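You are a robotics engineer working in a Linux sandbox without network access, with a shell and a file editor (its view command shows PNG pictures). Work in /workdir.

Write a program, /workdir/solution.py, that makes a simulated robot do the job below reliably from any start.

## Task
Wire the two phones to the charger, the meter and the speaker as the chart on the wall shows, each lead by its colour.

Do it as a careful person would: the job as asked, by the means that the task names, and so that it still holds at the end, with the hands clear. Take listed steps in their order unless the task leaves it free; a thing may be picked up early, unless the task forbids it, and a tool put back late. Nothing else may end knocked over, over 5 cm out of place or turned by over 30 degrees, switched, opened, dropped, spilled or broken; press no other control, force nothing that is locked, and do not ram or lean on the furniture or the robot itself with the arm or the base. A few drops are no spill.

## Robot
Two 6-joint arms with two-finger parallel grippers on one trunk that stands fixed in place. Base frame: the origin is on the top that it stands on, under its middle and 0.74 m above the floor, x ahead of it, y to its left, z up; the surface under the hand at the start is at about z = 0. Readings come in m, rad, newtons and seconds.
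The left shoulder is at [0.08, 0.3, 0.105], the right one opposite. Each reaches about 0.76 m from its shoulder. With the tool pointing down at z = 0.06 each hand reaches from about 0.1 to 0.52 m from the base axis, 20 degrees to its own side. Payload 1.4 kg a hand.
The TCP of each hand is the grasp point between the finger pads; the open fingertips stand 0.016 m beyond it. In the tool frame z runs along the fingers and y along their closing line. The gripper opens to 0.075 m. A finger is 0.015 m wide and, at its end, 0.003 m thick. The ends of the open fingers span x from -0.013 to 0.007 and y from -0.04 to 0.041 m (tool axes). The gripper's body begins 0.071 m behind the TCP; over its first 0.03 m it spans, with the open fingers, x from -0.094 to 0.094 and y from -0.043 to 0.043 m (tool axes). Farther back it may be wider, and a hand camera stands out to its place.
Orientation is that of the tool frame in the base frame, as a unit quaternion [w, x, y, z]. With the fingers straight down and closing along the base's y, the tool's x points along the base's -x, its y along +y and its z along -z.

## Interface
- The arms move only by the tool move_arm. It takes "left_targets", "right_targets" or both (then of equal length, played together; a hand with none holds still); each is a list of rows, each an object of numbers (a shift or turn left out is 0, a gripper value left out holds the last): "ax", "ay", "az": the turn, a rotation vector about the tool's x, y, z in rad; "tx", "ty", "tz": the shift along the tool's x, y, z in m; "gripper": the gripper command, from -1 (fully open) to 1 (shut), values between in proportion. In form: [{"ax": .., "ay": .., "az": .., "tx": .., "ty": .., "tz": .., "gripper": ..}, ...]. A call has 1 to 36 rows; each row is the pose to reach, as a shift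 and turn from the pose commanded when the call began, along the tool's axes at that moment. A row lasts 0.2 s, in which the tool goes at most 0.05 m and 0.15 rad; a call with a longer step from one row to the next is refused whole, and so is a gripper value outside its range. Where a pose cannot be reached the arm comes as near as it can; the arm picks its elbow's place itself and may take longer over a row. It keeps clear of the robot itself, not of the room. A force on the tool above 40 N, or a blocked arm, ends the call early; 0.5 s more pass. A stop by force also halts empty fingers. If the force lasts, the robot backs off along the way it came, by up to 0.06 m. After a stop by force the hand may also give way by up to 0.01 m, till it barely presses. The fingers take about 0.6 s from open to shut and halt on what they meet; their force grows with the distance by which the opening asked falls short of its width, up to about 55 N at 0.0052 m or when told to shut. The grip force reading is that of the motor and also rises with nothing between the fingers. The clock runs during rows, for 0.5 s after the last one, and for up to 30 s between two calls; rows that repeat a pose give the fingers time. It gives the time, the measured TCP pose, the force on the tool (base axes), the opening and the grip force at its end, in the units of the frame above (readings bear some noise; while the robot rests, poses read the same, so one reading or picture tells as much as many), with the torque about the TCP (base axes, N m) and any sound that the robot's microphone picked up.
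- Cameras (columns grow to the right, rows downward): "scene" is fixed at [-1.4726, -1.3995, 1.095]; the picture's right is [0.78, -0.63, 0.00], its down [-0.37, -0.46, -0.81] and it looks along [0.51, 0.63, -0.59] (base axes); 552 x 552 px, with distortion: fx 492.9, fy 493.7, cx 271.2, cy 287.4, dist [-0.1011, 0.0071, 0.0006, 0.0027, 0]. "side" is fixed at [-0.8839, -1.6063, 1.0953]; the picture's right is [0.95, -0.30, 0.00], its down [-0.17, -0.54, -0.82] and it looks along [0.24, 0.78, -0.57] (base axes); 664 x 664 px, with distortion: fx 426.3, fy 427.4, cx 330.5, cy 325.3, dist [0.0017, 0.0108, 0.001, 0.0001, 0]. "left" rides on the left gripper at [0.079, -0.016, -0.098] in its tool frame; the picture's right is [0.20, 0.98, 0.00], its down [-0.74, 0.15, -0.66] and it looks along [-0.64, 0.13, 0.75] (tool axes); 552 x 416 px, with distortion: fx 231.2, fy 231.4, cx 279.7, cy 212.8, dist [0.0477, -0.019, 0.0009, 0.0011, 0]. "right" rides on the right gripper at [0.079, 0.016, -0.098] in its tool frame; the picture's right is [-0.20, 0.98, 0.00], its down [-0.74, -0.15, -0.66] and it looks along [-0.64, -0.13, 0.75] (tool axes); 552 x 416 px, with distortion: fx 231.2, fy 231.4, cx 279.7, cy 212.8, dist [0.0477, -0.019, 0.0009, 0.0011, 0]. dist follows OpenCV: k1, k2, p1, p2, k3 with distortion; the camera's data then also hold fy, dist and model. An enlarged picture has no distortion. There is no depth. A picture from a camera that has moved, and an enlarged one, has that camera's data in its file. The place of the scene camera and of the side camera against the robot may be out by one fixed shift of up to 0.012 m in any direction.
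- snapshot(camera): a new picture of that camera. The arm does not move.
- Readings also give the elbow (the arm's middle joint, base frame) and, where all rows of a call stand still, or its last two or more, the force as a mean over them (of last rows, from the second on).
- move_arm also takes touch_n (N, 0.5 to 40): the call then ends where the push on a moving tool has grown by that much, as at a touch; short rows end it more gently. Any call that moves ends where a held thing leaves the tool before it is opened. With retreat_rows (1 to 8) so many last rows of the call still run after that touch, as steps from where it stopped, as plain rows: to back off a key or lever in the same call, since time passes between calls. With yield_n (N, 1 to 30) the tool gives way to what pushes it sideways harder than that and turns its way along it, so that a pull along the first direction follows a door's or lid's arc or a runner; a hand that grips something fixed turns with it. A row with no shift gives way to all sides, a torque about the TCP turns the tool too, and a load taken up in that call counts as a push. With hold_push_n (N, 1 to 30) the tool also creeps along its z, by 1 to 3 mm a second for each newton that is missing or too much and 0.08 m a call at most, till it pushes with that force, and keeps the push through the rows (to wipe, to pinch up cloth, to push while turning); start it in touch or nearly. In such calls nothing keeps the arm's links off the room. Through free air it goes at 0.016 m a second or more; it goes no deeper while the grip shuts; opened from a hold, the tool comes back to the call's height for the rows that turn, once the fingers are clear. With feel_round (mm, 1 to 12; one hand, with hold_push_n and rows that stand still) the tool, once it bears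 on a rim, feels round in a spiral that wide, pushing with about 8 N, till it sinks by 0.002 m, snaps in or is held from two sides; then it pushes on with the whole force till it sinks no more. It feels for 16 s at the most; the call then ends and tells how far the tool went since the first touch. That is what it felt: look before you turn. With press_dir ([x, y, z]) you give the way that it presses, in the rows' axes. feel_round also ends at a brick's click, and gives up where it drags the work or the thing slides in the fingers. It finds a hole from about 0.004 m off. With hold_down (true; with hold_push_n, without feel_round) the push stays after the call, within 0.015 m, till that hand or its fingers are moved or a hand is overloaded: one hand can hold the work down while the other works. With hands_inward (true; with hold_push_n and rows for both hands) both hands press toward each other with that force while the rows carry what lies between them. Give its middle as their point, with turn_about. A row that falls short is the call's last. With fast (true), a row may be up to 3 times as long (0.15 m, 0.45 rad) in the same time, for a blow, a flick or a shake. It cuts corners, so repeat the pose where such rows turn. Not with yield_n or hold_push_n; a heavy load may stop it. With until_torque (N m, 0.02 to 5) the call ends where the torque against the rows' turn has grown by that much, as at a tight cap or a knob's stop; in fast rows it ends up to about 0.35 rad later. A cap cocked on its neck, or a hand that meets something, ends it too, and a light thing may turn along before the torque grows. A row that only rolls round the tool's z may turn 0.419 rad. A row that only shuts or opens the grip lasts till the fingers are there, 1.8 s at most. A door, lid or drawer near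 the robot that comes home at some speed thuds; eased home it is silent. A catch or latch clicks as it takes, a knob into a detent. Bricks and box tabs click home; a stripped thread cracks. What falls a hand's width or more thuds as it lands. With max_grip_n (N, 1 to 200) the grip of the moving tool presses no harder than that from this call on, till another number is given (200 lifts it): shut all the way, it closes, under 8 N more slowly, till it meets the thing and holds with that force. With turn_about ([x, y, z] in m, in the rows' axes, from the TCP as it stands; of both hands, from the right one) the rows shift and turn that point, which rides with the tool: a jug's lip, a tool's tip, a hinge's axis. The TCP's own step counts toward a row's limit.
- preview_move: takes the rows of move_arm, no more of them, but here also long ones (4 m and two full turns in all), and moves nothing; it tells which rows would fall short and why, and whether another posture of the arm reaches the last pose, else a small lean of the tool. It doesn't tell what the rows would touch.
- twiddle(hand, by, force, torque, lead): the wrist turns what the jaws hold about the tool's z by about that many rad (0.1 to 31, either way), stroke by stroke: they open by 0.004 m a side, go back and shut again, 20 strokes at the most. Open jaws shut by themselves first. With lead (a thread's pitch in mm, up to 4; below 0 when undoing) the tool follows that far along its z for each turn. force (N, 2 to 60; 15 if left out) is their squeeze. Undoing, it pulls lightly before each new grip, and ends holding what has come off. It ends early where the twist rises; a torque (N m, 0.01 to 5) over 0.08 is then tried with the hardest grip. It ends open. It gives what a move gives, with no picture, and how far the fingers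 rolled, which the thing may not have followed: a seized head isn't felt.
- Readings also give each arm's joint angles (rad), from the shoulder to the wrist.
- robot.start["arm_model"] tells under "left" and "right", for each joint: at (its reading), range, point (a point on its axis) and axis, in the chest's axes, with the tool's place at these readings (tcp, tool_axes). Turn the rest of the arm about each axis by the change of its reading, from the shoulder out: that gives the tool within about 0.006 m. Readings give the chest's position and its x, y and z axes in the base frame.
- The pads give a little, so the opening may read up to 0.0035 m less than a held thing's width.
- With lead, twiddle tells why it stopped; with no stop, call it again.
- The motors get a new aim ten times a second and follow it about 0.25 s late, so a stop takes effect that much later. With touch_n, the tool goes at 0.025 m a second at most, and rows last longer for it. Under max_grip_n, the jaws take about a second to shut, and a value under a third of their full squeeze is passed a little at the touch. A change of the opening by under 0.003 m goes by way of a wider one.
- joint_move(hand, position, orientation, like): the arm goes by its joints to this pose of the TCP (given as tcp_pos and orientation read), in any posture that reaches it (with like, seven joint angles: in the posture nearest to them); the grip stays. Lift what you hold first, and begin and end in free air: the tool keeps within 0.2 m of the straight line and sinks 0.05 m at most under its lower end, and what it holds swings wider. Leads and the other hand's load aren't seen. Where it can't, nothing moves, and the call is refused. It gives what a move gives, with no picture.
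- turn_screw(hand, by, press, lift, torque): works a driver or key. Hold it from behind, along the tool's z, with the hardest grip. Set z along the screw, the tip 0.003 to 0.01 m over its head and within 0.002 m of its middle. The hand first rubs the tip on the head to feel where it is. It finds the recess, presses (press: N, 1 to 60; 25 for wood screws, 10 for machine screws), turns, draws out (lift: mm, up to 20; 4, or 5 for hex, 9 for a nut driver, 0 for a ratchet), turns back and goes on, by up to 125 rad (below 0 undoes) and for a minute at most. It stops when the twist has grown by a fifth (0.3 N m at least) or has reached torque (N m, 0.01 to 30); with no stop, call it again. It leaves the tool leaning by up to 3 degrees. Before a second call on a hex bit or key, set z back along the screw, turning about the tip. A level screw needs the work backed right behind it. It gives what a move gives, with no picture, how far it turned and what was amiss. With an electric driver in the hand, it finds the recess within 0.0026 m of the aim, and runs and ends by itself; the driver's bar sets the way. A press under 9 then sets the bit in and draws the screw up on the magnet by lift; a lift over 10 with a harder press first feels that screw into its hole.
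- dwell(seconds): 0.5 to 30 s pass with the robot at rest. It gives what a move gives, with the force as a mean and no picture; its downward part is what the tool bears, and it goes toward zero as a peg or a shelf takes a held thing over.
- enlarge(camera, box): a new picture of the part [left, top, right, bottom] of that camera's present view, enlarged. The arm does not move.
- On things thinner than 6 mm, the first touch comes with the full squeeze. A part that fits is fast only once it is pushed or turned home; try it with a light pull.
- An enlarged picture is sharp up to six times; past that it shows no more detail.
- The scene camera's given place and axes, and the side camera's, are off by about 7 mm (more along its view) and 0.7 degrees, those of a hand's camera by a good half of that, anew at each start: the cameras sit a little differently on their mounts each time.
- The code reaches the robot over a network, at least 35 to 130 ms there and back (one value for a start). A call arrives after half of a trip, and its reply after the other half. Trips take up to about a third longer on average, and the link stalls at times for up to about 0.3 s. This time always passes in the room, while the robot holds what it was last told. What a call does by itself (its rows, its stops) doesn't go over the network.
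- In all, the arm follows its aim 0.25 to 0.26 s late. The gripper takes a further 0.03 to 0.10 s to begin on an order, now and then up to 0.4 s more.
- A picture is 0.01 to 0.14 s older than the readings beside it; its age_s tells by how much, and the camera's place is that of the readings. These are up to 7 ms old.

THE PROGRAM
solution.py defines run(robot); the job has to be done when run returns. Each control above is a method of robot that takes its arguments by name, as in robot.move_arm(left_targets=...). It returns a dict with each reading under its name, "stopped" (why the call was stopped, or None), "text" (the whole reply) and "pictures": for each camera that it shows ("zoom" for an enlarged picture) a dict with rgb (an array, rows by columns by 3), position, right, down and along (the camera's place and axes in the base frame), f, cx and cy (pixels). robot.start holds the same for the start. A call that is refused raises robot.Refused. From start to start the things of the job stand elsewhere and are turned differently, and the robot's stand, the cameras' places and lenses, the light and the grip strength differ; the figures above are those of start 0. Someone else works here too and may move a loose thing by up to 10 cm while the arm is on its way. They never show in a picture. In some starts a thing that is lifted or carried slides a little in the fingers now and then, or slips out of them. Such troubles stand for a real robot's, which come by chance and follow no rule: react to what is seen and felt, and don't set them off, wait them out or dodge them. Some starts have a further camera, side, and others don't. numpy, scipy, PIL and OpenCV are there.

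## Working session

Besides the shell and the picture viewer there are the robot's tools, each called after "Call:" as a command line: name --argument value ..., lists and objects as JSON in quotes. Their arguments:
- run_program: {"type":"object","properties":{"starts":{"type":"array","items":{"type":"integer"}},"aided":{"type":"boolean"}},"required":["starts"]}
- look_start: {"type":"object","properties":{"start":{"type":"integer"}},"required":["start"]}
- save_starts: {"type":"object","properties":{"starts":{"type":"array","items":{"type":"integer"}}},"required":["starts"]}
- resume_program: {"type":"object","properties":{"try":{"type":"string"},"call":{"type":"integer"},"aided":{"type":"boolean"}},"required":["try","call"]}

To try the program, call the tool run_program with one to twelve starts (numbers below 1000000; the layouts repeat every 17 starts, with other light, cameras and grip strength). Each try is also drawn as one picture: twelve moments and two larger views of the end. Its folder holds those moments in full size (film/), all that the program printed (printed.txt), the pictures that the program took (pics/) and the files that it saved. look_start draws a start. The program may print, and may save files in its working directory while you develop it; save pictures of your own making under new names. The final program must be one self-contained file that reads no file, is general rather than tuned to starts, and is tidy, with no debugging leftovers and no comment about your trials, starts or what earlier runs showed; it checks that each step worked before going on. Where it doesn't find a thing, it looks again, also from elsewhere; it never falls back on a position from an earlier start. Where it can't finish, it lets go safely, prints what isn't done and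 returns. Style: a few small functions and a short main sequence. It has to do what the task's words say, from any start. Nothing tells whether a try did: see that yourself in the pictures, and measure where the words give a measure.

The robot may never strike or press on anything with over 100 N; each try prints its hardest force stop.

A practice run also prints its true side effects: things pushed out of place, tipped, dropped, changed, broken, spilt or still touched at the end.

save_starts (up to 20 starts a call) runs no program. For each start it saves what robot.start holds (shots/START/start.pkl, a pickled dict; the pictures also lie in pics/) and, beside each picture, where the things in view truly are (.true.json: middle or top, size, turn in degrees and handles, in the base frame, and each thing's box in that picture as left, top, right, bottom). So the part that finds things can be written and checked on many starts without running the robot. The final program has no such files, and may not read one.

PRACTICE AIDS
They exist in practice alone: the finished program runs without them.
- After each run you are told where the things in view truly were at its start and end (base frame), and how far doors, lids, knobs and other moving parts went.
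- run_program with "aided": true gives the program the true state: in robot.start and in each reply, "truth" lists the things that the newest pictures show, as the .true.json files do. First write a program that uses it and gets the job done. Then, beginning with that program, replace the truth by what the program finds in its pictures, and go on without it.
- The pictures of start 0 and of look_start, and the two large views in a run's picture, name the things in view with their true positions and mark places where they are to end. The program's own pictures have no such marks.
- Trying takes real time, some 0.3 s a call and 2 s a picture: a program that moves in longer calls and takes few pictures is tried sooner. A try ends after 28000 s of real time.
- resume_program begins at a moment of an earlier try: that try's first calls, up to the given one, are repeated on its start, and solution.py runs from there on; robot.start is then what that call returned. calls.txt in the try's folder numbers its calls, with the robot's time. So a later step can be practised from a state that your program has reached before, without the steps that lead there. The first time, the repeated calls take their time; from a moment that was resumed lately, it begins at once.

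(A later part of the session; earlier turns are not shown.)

View /workdir/tmp/m.jpg

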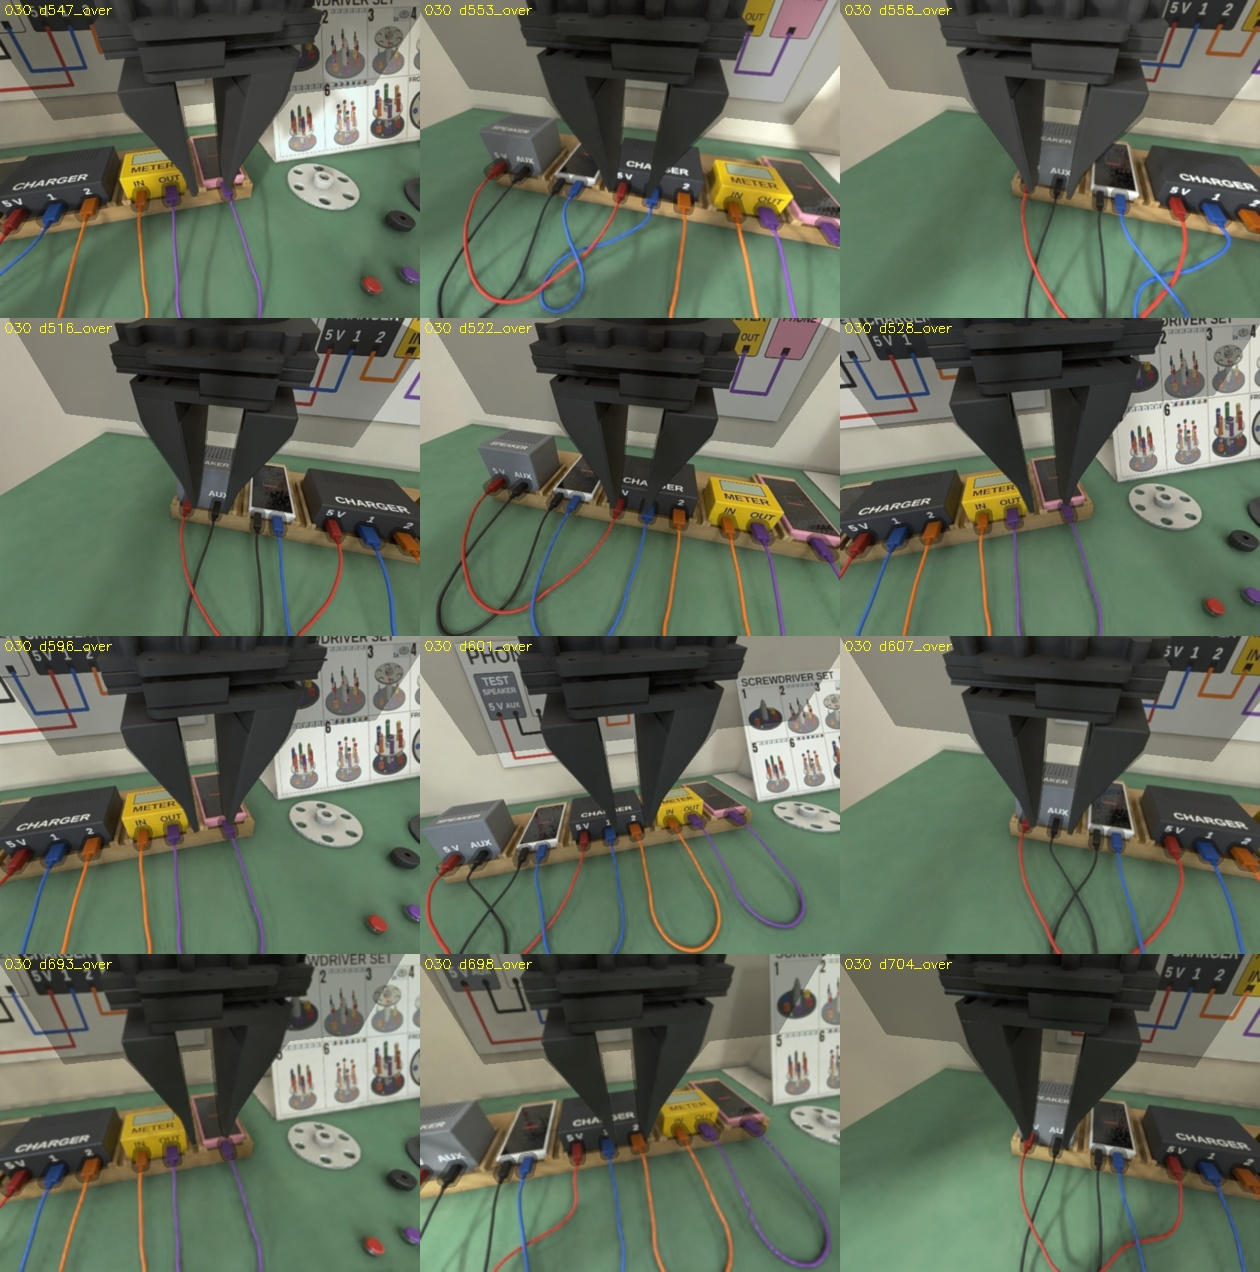

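View /workdir/tmp/n.jpg

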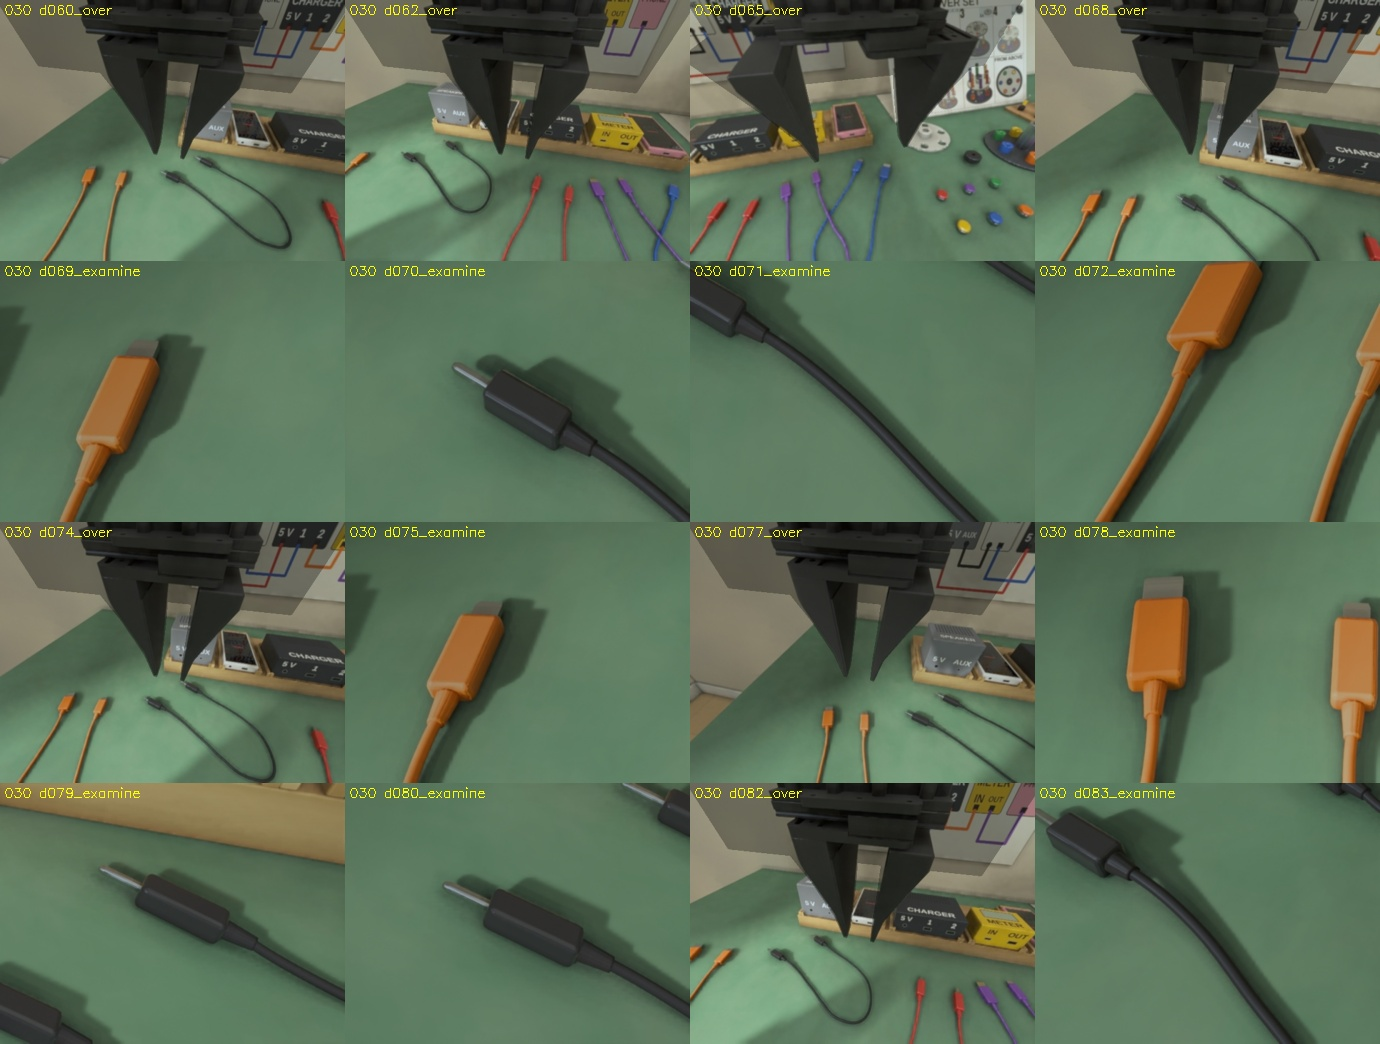

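```bash
cd /workdir && wc -l dev/*.py && ls runs | tail -20
```

```text
    81 dev/a_geom.py
   214 dev/b_vision.py
    36 dev/base.py
   102 dev/c_things.py
   235 dev/d_hand.py
    17 dev/e1.py
    16 dev/e2.py
    19 dev/e3.py
    22 dev/e4.py
    13 dev/e5.py
   154 dev/e_find.py
   378 dev/f_handle.py
   238 dev/g_job.py
    90 dev/geo0.py
    55 dev/hook.py
    11 dev/t1.py
    45 dev/t2.py
    45 dev/t3.py
    22 dev/t4.py
    25 dev/t5.py
   121 dev/vis0.py
    22 dev/x1.py
    32 dev/x10.py
    22 dev/x11.py
    65 dev/x2.py
    78 dev/x3.py
   102 dev/x4.py
    16 dev/x5.py
     9 dev/x6.py
    33 dev/x7.py
    41 dev/x8.py
    37 dev/x9.py
  2396 total
024_start75
024_start80
025_start76
025_start85
025_start92
025_start97
026_start76
027_start76
028_start35
028_start37
028_start48
028_start93
029_start19
029_start22
029_start28
029_start52
030_start30
030_start38
030_start43
030_start49
```

```bash
cd /workdir && cat dev/a_geom.py dev/b_vision.py
```

```text
"""Wire two phones, a charger, a meter and a speaker with five coloured leads, as the wall chart shows.

Poses are 4 x 4 matrices in metres. The world frame is the shelf's: x points into the devices, whose
faces lie at x = 0, and z = 0 is the table. A plug's frame sits in the middle of the front of its
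body, with x along its metal tip, so that it equals the socket's frame once the plug is home.
"""
from collections import Counter, namedtuple
from contextlib import suppress
from itertools import islice, product

import cv2
import numpy as np
from numpy.linalg import inv, norm
from scipy.spatial.transform import Rotation

MM = 0.001
DEG = np.pi / 180
RNG = np.random.default_rng(0)


class Trouble(Exception):
    """A step did not work."""


# ---------------------------------------------------------------- geometry

def rot(vector):
    return cv2.Rodrigues(np.array(vector, float))[0]


def frame(place=(0, 0, 0), axes=np.eye(3)):
    pose = np.eye(4)
    pose[:3, :3], pose[:3, 3] = axes, place
    return pose


def shift(x=0., y=0., z=0.):
    return frame((x, y, z))


def nudge(step):
    """The pose for a shift and a rotation vector."""
    return frame(step[:3], rot(step[3:]))


def gap(a, b):
    """The shift and rotation vector from pose a to pose b, in a's axes."""
    step = inv(a) @ b
    return np.r_[step[:3, 3], Rotation.from_matrix(step[:3, :3]).as_rotvec()]


def level(place, yaw=0.):
    return frame(place, rot([0, 0, yaw]))


def tool(place, yaw=0., tilt=0.):
    """A tool pose whose fingers point down, and forward by tilt."""
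    return level(place, yaw) @ frame(axes=rot([0, np.pi - tilt, 0]))


def heading(pose):
    """The yaw of a plug or a tool, taken from its y axis."""
    return np.arctan2(-pose[0, 1], pose[1, 1])


def carry(pose, points):
    return np.asarray(points) @ np.swapaxes(pose[..., :3, :3], -1, -2) + (
        pose[:3, 3] if pose.ndim == 2 else pose[:, None, :3, 3])


def unit(v):
    return v / (norm(v, axis=-1, keepdims=True) + 1e-12)


def dot(a, b):
    return (a * b).sum(-1)


def grid(*axes):
    return np.stack(np.meshgrid(*axes, indexing='ij'), -1).reshape(-1, len(axes))


# ---------------------------------------------------------------- pictures

# hue and its half width in degrees, least and most saturation, most brightness
TINTS = {'red': (3, 9, .5, 2, 2), 'orange': (22, 7, .58, 2, 2), 'yellow': (48, 9, .6, 2, 2),
         'wood': (37, 8, .28, .62, 2), 'green': (122, 30, .18, .48, 2), 'pink': (342, 18, .18, .48, 2),
         'purple': (275, 22, .3, 2, 2), 'blue': (223, 14, .38, 2, 2), 'black': (0, 200, -1, .4, .25),
         'grey': (0, 200, -1, .26, 2), 'any': (0, 200, -1, 2, 2)}
TINT = {name: i for i, name in enumerate(TINTS)}
TINT_TABLE = np.array(list(TINTS.values()), np.float32)
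TABLE_COLOUR = np.float32([.285, .4, .295])  # pictures are balanced so that the green table has this colour


def likeness(hsv, tint):
    """How well colours match a tint, from 0 to 1."""
    hue, width, low, high, bright = np.moveaxis(TINT_TABLE[tint], -1, 0)
    off = np.abs((hsv[..., 0] - hue + 180) % 360 - 180)
    room = np.minimum(np.minimum(hsv[..., 1] - low, high - hsv[..., 1]), 2 * (bright - hsv[..., 2]))
    return np.clip((width - off) / 6 + .5, 0, 1) * np.clip(room / .1 + .5, 0, 1)


def peek(image, pixels):
    """The image's values at these pixels; zero outside it."""
    flat = pixels.reshape(len(pixels), -1, 2).astype(np.float32)
    return cv2.remap(image, flat, None, cv2.INTER_LINEAR).reshape(pixels.shape[:-1] + image.shape[2:])


def balance(rgb, gains):
    """Gains that give the table its standard colour; the given ones if it is hardly in view."""
    some = cv2.blur(rgb.astype(np.float32), (5, 5))[::4, ::4]
    hsv = cv2.cvtColor(some, cv2.COLOR_RGB2HSV)
    table = some[(np.abs(hsv[..., 0] - 105) < 40) & (hsv[..., 1] > .22) & (hsv[..., 2] > .6 * hsv[..., 2].mean())]
    if gains is None:
        return TABLE_COLOUR / np.median(table, 0)
    if len(table) < .1 * hsv[..., 0].size:
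        return gains
    return gains * TABLE_COLOUR[1] / (gains[1] * np.median(table[:, 1]))


class Picture:
    """An undistorted picture with its camera's pose; free is 0 where the gripper covers it."""

    def __init__(self, shot, pose, gains):
        self.rgb = cv2.GaussianBlur(shot['rgb'] * gains, (0, 0), .7)
        self.hsv = cv2.cvtColor(self.rgb, cv2.COLOR_RGB2HSV)
        self.f, self.centre, self.pose = shot['f'], np.array([shot['cx'], shot['cy']]), pose
        self.free = np.ones(self.rgb.shape[:2], np.float32)

    def project(self, points):
        """Pixels of points given in the camera's frame."""
        return self.centre + self.f * points[..., :2] / np.maximum(points[..., 2:], MM)

    def pixels(self, points):
        return self.project(carry(inv(self.pose), points))

    def cover(self, points, margin):
        """Mark the hull of these points as covered."""
        hull = cv2.convexHull(np.rint(self.pixels(points)).astype(np.int32))
        cv2.fillConvexPoly(self.free, hull, 0)
        cv2.polylines(self.free, [hull], True, 0, max(1, int(2 * margin * self.f / .12)))

    def match(self, spots, poses, blur):
        """For each pose, how well spots (x, y, z, tint, weight) show their tints."""
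        total = 0
        for tint in np.unique(spots[:, 3]):
            like = cv2.GaussianBlur((likeness(self.hsv, int(tint)) - .5) * self.free, (0, 0), blur)
            some = spots[spots[:, 3] == tint]
            total = total + peek(like, self.pixels(carry(poses, some[:, :3]))) @ some[:, 4]
        return 2 * total / np.abs(spots[:, 4]).sum()


def spots(tint, weight, xs, ys, zs):
    return grid(xs, ys, zs, [TINT[tint]], [weight])


# ---------------------------------------------------------------- fitting shapes to pictures

EDGE = np.dtype([('at', float, 3), ('n1', float, 3), ('n2', float, 3), ('radius', float),
                 ('inside', int), ('outside', int), ('weight', float), ('hole', bool)])


def box_edges(low, high, radius, inside, outside='any', step=4 * MM, keep=lambda normal: True):
    """Samples along the rounded edges of a box, each with the normals of its two faces."""
    low, high, rows = np.add(low, radius), np.subtract(high, radius), []
    for axis, s1, s2 in grid(range(3), (-1, 1), (-1, 1)):
        n1, n2 = s1 * np.eye(3)[axis - 1], s2 * np.eye(3)[axis - 2]
        count = int(round((high - low)[axis] / step)) * keep(n1 + n2)
        for i in range(count):
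            at = np.where(n1 + n2 > 0, high, low)
            at[axis] = low[axis] + (i + .5) / count * (high - low)[axis]
            rows.append((at, n1, n2, radius, TINT[inside], TINT[outside], 1, False))
    return np.array(rows, EDGE)


def corner_edges(low, high, radius, inside):
    """Samples on the rounded corners of a box."""
    rows = []
    for *signs, axis, angle in grid((-1, 1), (-1, 1), (-1, 1), range(3), (30, 60)):
        pole, side = (np.roll(v, axis) * signs for v in ([1, 0, 0], [0, np.cos(angle * DEG), np.sin(angle * DEG)]))
        at = np.where(np.greater(signs, 0), high - radius, low + radius)
        rows.append((at, pole, side, radius, TINT[inside], TINT['any'], 1, False))
    return np.array(rows, EDGE)


def patch_edges(corners, normal, inside, outside, count, hole=False):
    """Samples round a flat patch."""
    rows = []
    for a, b in zip(corners, np.roll(corners, -1, 0)):
        out = unit(np.cross(b - a, normal))
        out *= np.sign(out @ (a - corners.mean(0)))
        for t in np.linspace(0, 1, count + 2)[1:-1]:
            rows.append((a + t * (b - a), normal, unit(.01 * out - normal), 0, TINT[inside], TINT[outside],
                         1 + hole, hole))
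    return np.array(rows, EDGE)


class Shape:
    """Edge samples, and boxes (low and high corner) that can hide them.

    Side faces seen at a flatter angle than glance only mirror what lies behind them, and count as unseen.
    """

    def __init__(self, edges, solids, glance=0.):
        self.edges, self.solids, self.glance = np.concatenate(edges), np.array(solids), glance

    def outline(self, picture, pose):
        """The samples that are seen, with their points and outward normals in the camera's frame."""
        view, edges = inv(picture.pose) @ pose, self.edges
        eye = inv(view)[:3, 3]
        sight = unit(edges['at'] - eye)
        out = unit(np.cross(np.cross(edges['n1'], edges['n2']), sight))
        out *= np.sign(dot(out, edges['n1'] + edges['n2']))[:, None]
        at = edges['at'] + edges['radius'][:, None] * out
        hits = (self.solids - (at + .5 * MM * out)[:, None, None]) / (eye - at + 1e-9)[:, None, None]
        hidden = (np.maximum(hits.min(2).max(2), .005) < np.minimum(hits.max(2).min(2), 1)).any(1)
        at = carry(view, at)
        first, second = (dot(edges[n], sight) + self.glance * edges[n][:, 1] ** 2 < 0 for n in ('n1', 'n2'))
        seen = (first != second) & ~hidden & (at[:, 2] > .03)
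        seen &= peek(picture.free, picture.project(at)) > .99
        return edges[seen], at[seen], out[seen] @ view[:3, :3].T


def find_edges(picture, edges, pixels, normals, reach, blur):
    """Along each normal, the three likeliest edges: their distances in pixels and their strengths."""
    steps = np.arange(-reach - 3., reach + 4) * blur
    line = pixels[:, None] + steps[:, None] * normals[:, None]
    side = 1.5 * blur * normals[:, None, ::-1] * [1, -1]
    colour = sum(peek(picture.rgb, line + s * side) for s in (-1, 0, 1)) / 3
    hsv = cv2.cvtColor(colour, cv2.COLOR_RGB2HSV)
    inside, outside = likeness(hsv, edges['inside'][:, None]), likeness(hsv, edges['outside'][:, None])
    change = colour[:, 2:] - colour[:, :-2]
    dark, telling = edges['hole'][:, None], edges['inside'][:, None] < TINT['black']
    slope = np.where(dark, np.maximum(change.sum(2), 0) / 1.7, norm(change, axis=2))
    free = peek(picture.free, line) > .99
    gate = inside[:, :-6] * outside[:, 6:] * (1 - .9 * telling * inside[:, 6:]) * free[:, :-6] * free[:, 6:]
    peak = (slope[:, 2:-2] >= slope[:, 1:-3]) & (slope[:, 2:-2] >= slope[:, 3:-1])
    strength = np.sqrt(slope[:, 2:-2] * gate * peak / (colour[:, 3:-3].max(2) + .1))
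    strength *= np.where(dark, np.sqrt(strength / (strength.max(1, keepdims=True) + 1e-9)), 1)
    i, j = np.arange(len(edges))[:, None], np.argsort(-strength, 1)[:, :3]
    before, at, after = (slope[i, j + k] for k in (1, 2, 3))
    distance = steps[3:-3][j] + blur * np.clip(.5 * (before - after) / (before - 2 * at + after - 1e-9), -.5, .5)
    return distance, np.clip(strength[i, j] / .2 - .7, 0, 1.5)


def edge_equations(shape, picture, pose, reach):
    """Edges found near the shape's outline, and how each moves (in pixels) with a step of the pose."""
    edges, at, out = shape.outline(picture, pose)
    if len(edges) < 4:
        return None
    scale = picture.f / at[:, 2]
    blur = max(1., .17 * MM * np.median(scale))
    distance, strength = find_edges(picture, edges, picture.project(at), unit(out[:, :2]),
                                    int(np.clip(reach * np.median(scale) / blur, 2, 50)), blur)
    own = out @ (inv(picture.pose) @ pose)[:3, :3]
    rates = np.c_[own, np.cross(edges['at'], own)] * (scale / norm(out[:, :2], axis=1))[:, None]
    return distance, strength, rates, scale, .3 * edges['weight']


def fit(shape, pictures, prior, spread, reaches, start=None):
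    """The shape's pose, its covariance and the share of its outline that lies on edges.

    spread is the covariance of the prior in the shape's axes; reaches are the search distances in mm.
    """
    pose, stiffness = prior if start is None else start, inv(spread)
    for reach in np.multiply(reaches, MM):
        parts = [p for p in (edge_equations(shape, picture, pose, reach) for picture in pictures) if p]
        if not parts:
            return prior, spread, 0.
        distance, strength, rates, scale, weight = map(np.concatenate, zip(*parts))
        moved, loose = gap(prior, pose), rates / (reach * scale[:, None])
        steps = RNG.multivariate_normal(np.zeros(6), inv(stiffness + loose.T @ loose * 24 / len(rates)),
                                        48 if reach > MM else 1, method='cholesky')
        steps[0] = 0
        for share in (.4, .3, .2, .15, .1, .1, .07, .07):
            width = np.maximum(.6, reach * scale * share)[:, None]
            miss = distance - (steps @ rates.T)[..., None]
            pull = strength / (1 + (miss / width) ** 2 / 2) ** 2
            support = pull.sum(2) + .3
            pull *= weight[:, None] / width ** 2 / support[..., None]
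            hessian = (rates.T * pull.sum(2)[:, None]) @ rates + stiffness
            slope = (pull * miss).sum(2) @ rates - (steps + moved) @ stiffness
            steps += np.linalg.solve(hessian, slope[..., None])[..., 0]
        best = np.argmax(np.log(support) @ weight - dot((steps + moved) @ stiffness, steps + moved) / 2)
        pose = pose @ nudge(steps[best])
    close = np.abs(miss[best]) < np.maximum(1, .15 * MM * scale)[:, None]
    return pose, inv(hessian[best]), (close & (strength > 0)).any(1).mean()


def spread(shifts, turns, about=(0, 0, 0)):
    """The covariance of a pose that is unsure by shifts (mm) and by turns (degrees) about a point."""
    lever = np.eye(6)
    lever[:3, 3:] = np.cross(np.eye(3), about)
    return lever @ np.diag(np.r_[np.ones(3) * shifts * MM, np.ones(3) * turns * DEG] ** 2) @ lever.T
```

```bash
cd /workdir && cat dev/c_things.py dev/d_hand.py
```

```text
# ---------------------------------------------------------------- the things (sizes in mm)

SHELF_TOP, SHELF_FRONT, SHELF_ENDS = 30, -3.5, (-307.4, 227.7)
# y of the middle, width, depth, height, edge radius, tint
DEVICES = {'speaker': (175, 84, 70, 72, 2.8, 'grey'), 'white phone': (78, 66, 135, 15, 3.8, 'any'),
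           'charger': (-40, 126, 90, 44, 3.4, 'grey'), 'meter': (-166, 84, 60, 44, 3.7, 'yellow'),
           'pink phone': (-263, 66, 135, 15, 3.8, 'pink')}
# device, kind, y, z
SOCKETS = {'speaker 5 V': ('speaker', 'barrel', 195, 45), 'speaker AUX': ('speaker', 'jack', 155, 45),
           'white phone jack': ('white phone', 'jack', 97, 36.6), 'white phone USB': ('white phone', 'C', 70, 36.6),
           'charger 5 V': ('charger', 'barrel', 2, 45), 'charger 1': ('charger', 'A', -40, 45),
           'charger 2': ('charger', 'A', -82, 45), 'meter IN': ('meter', 'C', -146, 45),
           'meter OUT': ('meter', 'A', -186, 45), 'pink phone USB': ('pink phone', 'C', -263, 36.6)}
# half width and half height of the dark opening
OPENINGS = {'barrel': (2.7, 2.7), 'jack': (2, 2), 'A': (6.37, 2.46), 'C': (4.85, 1.8)}
# width and height of the body, length of the metal tip
PLUGS = {'barrel': (11, 11, 10), 'jack': (10, 10, 14), 'A': (16, 9, 9), 'C': (13, 8, 7)}
BODY = 26 * MM
MIDDLE = np.array([-BODY / 2, 0, 0])


def opening_edges(kind, y, z):
    wide, high = OPENINGS[kind]
    if wide == high:
        angles = np.arange(12) * np.pi / 6
        ring, count = np.c_[np.cos(angles), np.sin(angles)] / np.cos(np.pi / 12), 1
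    else:
        ring, count = np.array([[-1, -1], [1, -1], [1, 1], [-1, 1]]), 4
    corners = np.c_[0 * ring[:, 0], ring * [wide, high] + [y, z]] * MM
    return patch_edges(corners, [-1, 0, 0], 'any', 'any', count, hole=True)


def device_box(name):
    y, width, depth, height = DEVICES[name][:4]
    return np.array([[0, y - width / 2, SHELF_TOP], [depth, y + width / 2, SHELF_TOP + height]]) * MM


def device_edges(name):
    """A device's openings and its outline above the cradle, or a phone's screen."""
    (low, high), (radius, tint) = device_box(name), DEVICES[name][4:]
    parts = [opening_edges(*socket[1:]) for socket in SOCKETS.values() if socket[0] == name]
    if 'phone' in name:
        screen = grid((low[0] + 4 * MM, high[0] - 3 * MM), (low[1] + 4.1 * MM, high[1] - 4.1 * MM), [high[2]])
        return parts + [patch_edges(screen[[0, 1, 3, 2]], [0, 0, 1], 'grey', 'any', 14)]
    outline = box_edges(low, high, radius * MM, tint, keep=lambda normal: normal[2] >= 0)
    return parts + [outline[outline['at'][:, 2] > 40 * MM]]


def shelf_shape():
    board = np.array([[SHELF_FRONT, SHELF_ENDS[0], 0], [140, SHELF_ENDS[1], SHELF_TOP]]) * MM
    edges = [box_edges(*board, .3 * MM, 'wood', 'green', 5 * MM, lambda normal: normal[0] < 0 and normal[2] <= 0)]
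    edges += [part for name in DEVICES for part in device_edges(name)]
    return Shape(edges, np.array([board] + [device_box(name) for name in DEVICES]) + [[1.2 * MM], [-1.2 * MM]])


def shelf_spots():
    along = np.linspace(*SHELF_ENDS, 32)[1:-1]
    parts = [spots('wood', 1, [SHELF_FRONT], along, (4, 26)), spots('green', 1, (-9, -20), along, [0]),
             spots('green', 1, [SHELF_FRONT], np.add(SHELF_ENDS, (-5, 5)), (5, 10, 15))]
    for y, width, _, height, _, tint in DEVICES.values():
        across = y + np.linspace(-.42, .42, 6) * width
        parts.append(spots('grey' if tint == 'any' else tint, 1 + (tint in ('yellow', 'pink')), [0], across,
                           SHELF_TOP + height * np.array([.2, .55, .85])))
    return np.vstack(parts) * [MM, MM, MM, 1, 1]


def plug_box(size):
    return np.array([[-BODY, -size[0] / 2 * MM, -size[1] / 2 * MM], [0, size[0] / 2 * MM, size[1] / 2 * MM]])


def plug_shape(size, colour):
    """A plug's body. It is glossy, so its rim and any face seen at a flat angle take on other colours."""
    body, neck = plug_box(size), np.array([[-9, -2.9, -2.9], [0, 2.9, 2.9]]) * MM - [BODY, 0, 0]
    edges = np.r_[box_edges(*body, 2 * MM, colour, step=MM), corner_edges(*body, 2 * MM, colour)]
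    black = colour == 'black'
    edges['radius'] -= (.27 if black else .1) * MM
    edges['inside'][black | (edges['at'][:, 2] > 0) & (edges['at'][:, 0] > -3 * MM)] = TINT['any']
    edges['hole'] = black
    return Shape([edges], [body + [[.8 * MM], [-.8 * MM]], neck], .2 * black)


def plug_spots(colour):
    """Points on a plug and its cable, and round it, about the middle of its body."""
    return np.vstack([spots(colour, 1, np.linspace(-10, 10, 7), (-3.5, 0, 3.5), [0]),
                      spots(colour, 2, (-15, -19, -23, -27), [0], [0]),
                      spots(colour, -1, (-8, 0, 8), (-13, 13), [0]),
                      spots(colour, -1, (-22, -28), (-8, 8), [0]),
                      spots(colour, -1.5, (19, 23), (-3, 0, 3), [0])]) * [MM, MM, MM, 1, 1]


def middle(pose):
    """The middle of a plug's body."""
    return carry(pose, MIDDLE)


def socket_pose(name):
    return shift(0, *np.multiply(SOCKETS[name][2:], MM))


SHELF = shelf_shape()


# ---------------------------------------------------------------- a hand and its camera

FULL_WIDTH = 75 * MM
FINGERTIP = np.array([7, 1.1, 16]) * MM  # the corner nearest the camera, from the finger's inner face
# cuts through a finger: z, least and most x, least and most y from its inner face
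FINGER = [grid((xa, xb), (ya, yb), [z]) * MM for z, xa, xb, ya, yb in (
    (16, -6, 7, 0, 2.3), (-11.5, -31, 7.6, .5, 7), (-38, -52, 8, 2, 17.5), (-70, -60, 10, 3, 32))]
PALM = grid((-20, 30), (-45, 45), (-66, -90)) * MM
JOINT_SLACK = .025  # a turn that takes up a joint's friction and play
ELBOW_STRAIGHT = .3  # an arm is hard to steer near this angle
WHOLE_VIEW = [20, 30, 540, 416]
TRAVEL_HEIGHT = .095
ROW_KEYS, LONGEST_ROW = ('tx', 'ty', 'tz', 'ax', 'ay', 'az'), (.046, .138, .16)


def camera_pose(shot):
    return frame(shot['position'], Rotation.from_matrix(np.c_[shot['right'], shot['down'], shot['along']]).as_matrix())


def aloft(pose):
    return shift(z=max(TRAVEL_HEIGHT - pose[2, 3], 0)) @ pose


class Hand:
    """One arm. Its readings are off, so a Kalman filter learns their errors from pictures of the shelf.

    The errors are six joint offsets, six joint sags, the tool's mounting and the shelf's place.
    """

    def __init__(self, robot, side):
        self.robot, self.side, self.reply = robot, side, robot.start
        self.outward = 1 if side == 'left' else -1
        model, joints = robot.start['arm_model'][side], [0, 1, 3, 4, 5, 6]
        chest = np.array(robot.start['chest position'])
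        self.zero, self.limits = np.array(model['at'])[joints], np.array(model['range'])[joints]
        self.limits[2, 0] = ELBOW_STRAIGHT + .2
        self.points, self.axes = np.array(model['point'])[joints] + chest, unit(np.array(model['axis'])[joints])
        self.tip = frame(model['tcp'] + chest, Rotation.from_matrix(np.transpose(model['tool_axes'])).as_matrix())
        self.lens = robot.start['pictures'][side]
        self.eye = inv(self.reading()) @ camera_pose(self.lens)
        self.gains = balance(self.lens['rgb'], None)
        self.errors = np.r_[np.zeros(18), .44, .1, 0]
        self.doubt = np.diag(np.r_[.05, [.03] * 5, [.1] * 6, [.004] * 3, [.01] * 3, .04, .09, .002] ** 2)
        self.learnt_at, self.shut, self.heard = np.eye(4), False, ''

    def read(self, name):
        return np.array(self.reply[f'{self.side}_{name}'])

    def reading(self):
        return frame(self.read('tcp_pos'), Rotation.from_quat(np.roll(self.read('orientation'), -1)).as_matrix())

    def forward(self, joints):
        """The tool's pose at these joint angles, and its Jacobian."""
        pose, axes, points = np.eye(4), [], []
        for axis, point, angle in zip(self.axes, self.points, joints - self.zero):
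            axes.append(pose[:3, :3] @ axis)
            points.append(carry(pose, point))
            turn = rot(axis * angle)
            pose = pose @ frame(point - turn @ point, turn)
        pose = pose @ self.tip
        return pose, np.hstack([np.cross(axes, pose[:3, 3] - points), axes]).T

    def true_pose(self, joints, errors=None):
        errors = self.errors if errors is None else errors
        pose, rates = self.forward(joints)
        load = rates[2] + np.cross(rates[3:].T, -.1 * pose[:3, 2])[:, 2]
        return frame(-errors[18:]) @ self.forward(joints + errors[:6] + errors[6:12] * load)[0] @ nudge(errors[12:18])

    def solve(self, target, model, joints):
        """The joint angles at which the model gives the target pose, or None."""
        for _ in range(40):
            pose = model(joints)
            miss = (gap(pose, target).reshape(2, 3) @ pose[:3, :3].T).ravel()
            if norm(miss) < 5e-5:
                return joints
            rates = self.forward(joints)[1]
            step = np.linalg.solve(rates.T @ rates + 1e-5 * np.eye(6), rates.T @ miss)
            joints = joints + step * min(1, .4 / np.abs(step).max())
            joints[2] = max(joints[2], ELBOW_STRAIGHT)
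        return None

    def reach(self, target, joints):
        """The joint angles near these that truly bring the tool to the target."""
        joints = self.solve(target, self.true_pose, joints)
        if joints is None:
            raise Trouble('a place is out of reach')
        return joints

    def joints(self):
        rough = self.read('joint angles')[[0, 1, 3, 4, 5, 6]]
        exact = self.solve(self.reading(), lambda joints: self.forward(joints)[0], rough)
        return rough if exact is None else exact

    def pose(self):
        return self.true_pose(self.joints())

    def leeway(self, *targets):
        """How far the joints stay from their limits at these poses, in radians.

        Negative if a pose is out of reach, or brings the gripper close to the shoulder or the trunk.
        """
        least = 1.
        for target in targets:
            gripper = carry(target, [[0, 0, 0], [0, 0, -.13], self.eye[:3, 3]]) + self.errors[18:]
            shoulder = np.clip(gripper, [*self.points[0, :2], 0], [*self.points[0, :2], .18])
            cramped = gripper[0, 0] < .17 or norm(gripper[:, :2], axis=1).min() < .095
            cramped |= norm(gripper - shoulder, axis=1).min() < .13
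            joints = None if cramped else self.solve(target, self.true_pose, self.zero)
            if joints is None:
                return -1.
            least = min(least, *(joints - self.limits[:, 0]), *(self.limits[:, 1] - joints))
        return least

    def unsureness(self):
        """The pose's rates of change with the errors, and its covariance, in the tool's axes."""
        joints = self.joints()
        pose = self.true_pose(joints)
        rates = np.transpose([gap(pose, self.true_pose(joints, self.errors + step)) / MM for step in np.eye(21) * MM])
        return rates, rates @ self.doubt @ rates.T + spread(1.2, .25)

    def learn(self, measured, covariance):
        """Update the errors from a measured pose of the tool, unless it is much like the last one."""
        if norm(gap(self.learnt_at, measured) * [1, 1, 1, .1, .1, .1]) < 15 * MM:
            return
        before = self.errors
        for _ in range(2):
            rates, expected = self.unsureness()
            gain = self.doubt @ rates.T @ inv(expected + 4 * covariance)
            self.errors = before + gain @ (gap(self.pose(), measured) + rates @ (self.errors - before))
        self.doubt, self.learnt_at = self.doubt - gain @ rates @ self.doubt, measured

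    def play(self, path, grip=None, **options):
        """Move as the joints do along a path that begins where they are, while the fingers go to an opening."""
        poses = [self.forward(path[0])[0]]
        for a, b in zip(path, path[1:]):
            way = norm(gap(poses[-1], self.forward(b)[0]).reshape(2, 3), axis=1)
            count = 1 + int(max(np.r_[way, np.abs(b - a).max()] / LONGEST_ROW))
            poses += [self.forward(joints)[0] for joints in np.linspace(a, b, count + 1)[1:]]
        for i in range(0, len(poses) - 1, 36):
            rows = [dict(zip(ROW_KEYS, gap(poses[i], pose).tolist())) for pose in poses[i + 1:i + 37]]
            if grip is not None:
                rows[0]['gripper'], self.shut = float(1 - 2 * grip / FULL_WIDTH), not grip
            self.reply = self.robot.move_arm(**{f'{self.side}_targets': rows}, **options)
            self.heard += self.reply.get('heard') or ''
            if self.reply['stopped']:
                raise Trouble(self.reply['stopped'])

    def open(self, width):
        self.play([self.joints()] * 3, grip=width)

    def close(self, force):
        self.play([self.joints()] * 3, grip=0, max_grip_n=force)

    def holds(self):
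        return self.shut and self.read('width') > 4 * MM

    def go(self, *targets, stride=35 * MM, grip=None):
        """Move through these poses on straight lines, turning about the vertical the way that the wrist can."""
        path, here = [self.joints()], self.pose()
        for target in targets:
            yaws = np.array([heading(here), heading(target)])
            a, b = (level((0, 0, 0), -yaw) @ frame(axes=pose[:3, :3]) for yaw, pose in zip(yaws, (here, target)))
            way, lean = target[:3, 3] - here[:3, 3], gap(a, b)
            count = int(max(norm(way) / stride, (norm(lean) + np.ptp(yaws)) / (3.7 * stride))) + 1
            for t in np.arange(1, count + 1) / count:
                waypoint = level(here[:3, 3] + t * way, yaws @ [1 - t, t]) @ a @ nudge(t * lean)
                joints = self.solve(waypoint, self.true_pose, path[-1])
                path += [] if joints is None else [joints]
            here = target
        path.append(self.reach(here, path[-1]))
        self.play([path[0], *np.clip(path[1:], *(self.limits + [.02, -.02]).T)], grip)

    def travel(self, *targets, **options):
        """Go up, over to the first pose, down to it and on through the others."""
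        high = [aloft(pose) for pose in (self.pose(), targets[0]) if pose[2, 3] < TRAVEL_HEIGHT - .01]
        self.go(*high, *targets, **options)

    def park(self):
        self.travel(tool(np.array([.27, .42 * self.outward, .17]) - self.errors[18:], 0, 25 * DEG))

    def glide(self, step, run_up):
        """Move by a small step, but arrive along run_up, so that every joint's friction acts as last time."""
        joints, pose = self.joints(), self.pose() @ nudge(step)
        end, start = self.reach(pose, joints), self.reach(frame(-run_up) @ pose, joints)
        way = np.copysign(np.maximum(np.abs(end - start), JOINT_SLACK), end - start)
        self.play([joints, *(end - t * way for t in (1, 1, .7, .45, .25, .1, 0, 0))])

    def look(self, point=None, size=None):
        """A picture of the whole view, or one enlarged to show so many metres round a point."""
        pose, box = self.pose(), WHOLE_VIEW
        if point is not None:
            x, y, z = carry(inv(pose @ self.eye), point)
            half = np.clip(self.lens['f'] * size / z / 2, 46, 260) * np.array([1, .755])
            centre = np.array([self.lens['cx'], self.lens['cy']]) + self.lens['f'] * np.array([x, y]) / z
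            centre = np.clip(centre, half, [552, 416] - half)
            box = np.rint(np.r_[centre - half, centre + half]).astype(int).tolist()
        reply = self.robot.enlarge(camera=self.side, box=box)
        shot = reply['pictures']['zoom']
        self.heard += reply.get('heard') or ''
        self.gains = balance(shot['rgb'], self.gains)
        return self.hide_fingers(Picture(shot, pose @ self.eye, self.gains))

    def hide_fingers(self, picture, sides=(-1, 1)):
        pose = picture.pose @ inv(self.eye)
        picture.free[:] = 1
        picture.cover(carry(pose, PALM), MM)
        for side in sides:
            for cuts in zip(FINGER, FINGER[1:]):
                picture.cover(carry(pose, (np.vstack(cuts) + [0, self.read('width') / 2, 0]) * [1, side, 1]), .7 * MM)
        return picture

    def calibrate_eye(self):
        """Place the camera by where it sees the open fingertips, dark against the wall."""
        picture = self.look(carry(self.pose(), FINGERTIP * [1, 0, 1]), .12)
        bright, view, lhs, rhs = picture.hsv[..., 2], inv(self.eye), [], []
        dark = (bright < (np.percentile(bright, 3) + np.median(bright)) / 2).astype(np.uint8)
        for side in (-1, 1):
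            point = carry(view, (FINGERTIP + [0, self.read('width') / 2, 0]) * [1, side, 1])
            (x, y), r = picture.project(point).astype(int), int(16 * MM * picture.f / point[2])
            left, top = max(x - r, 0), max(y - r, 0)
            labels = cv2.connectedComponents(dark[top:y + 2 * r, left:x + r])[1]
            if not labels[-1].any():
                raise Trouble('a fingertip is not to be seen')
            rows, columns = np.nonzero(labels == np.bincount(labels[-1][labels[-1] > 0]).argmax())
            end = rows <= rows.min() + .6 * MM * picture.f / point[2]
            seen = np.array([columns[end].mean() + left, rows.min() + top - .5])
            across = np.c_[np.eye(2), (picture.centre - seen) / picture.f]
            lhs.append(across @ view[:3, :3])
            rhs.append(across @ point)
        correction = frame(np.linalg.lstsq(np.vstack(lhs), np.concatenate(rhs), rcond=None)[0])
        if norm(correction[:3, 3]) > 20 * MM:
            raise Trouble('the fingertips are not where they should be')
        self.eye = correction @ self.eye
```

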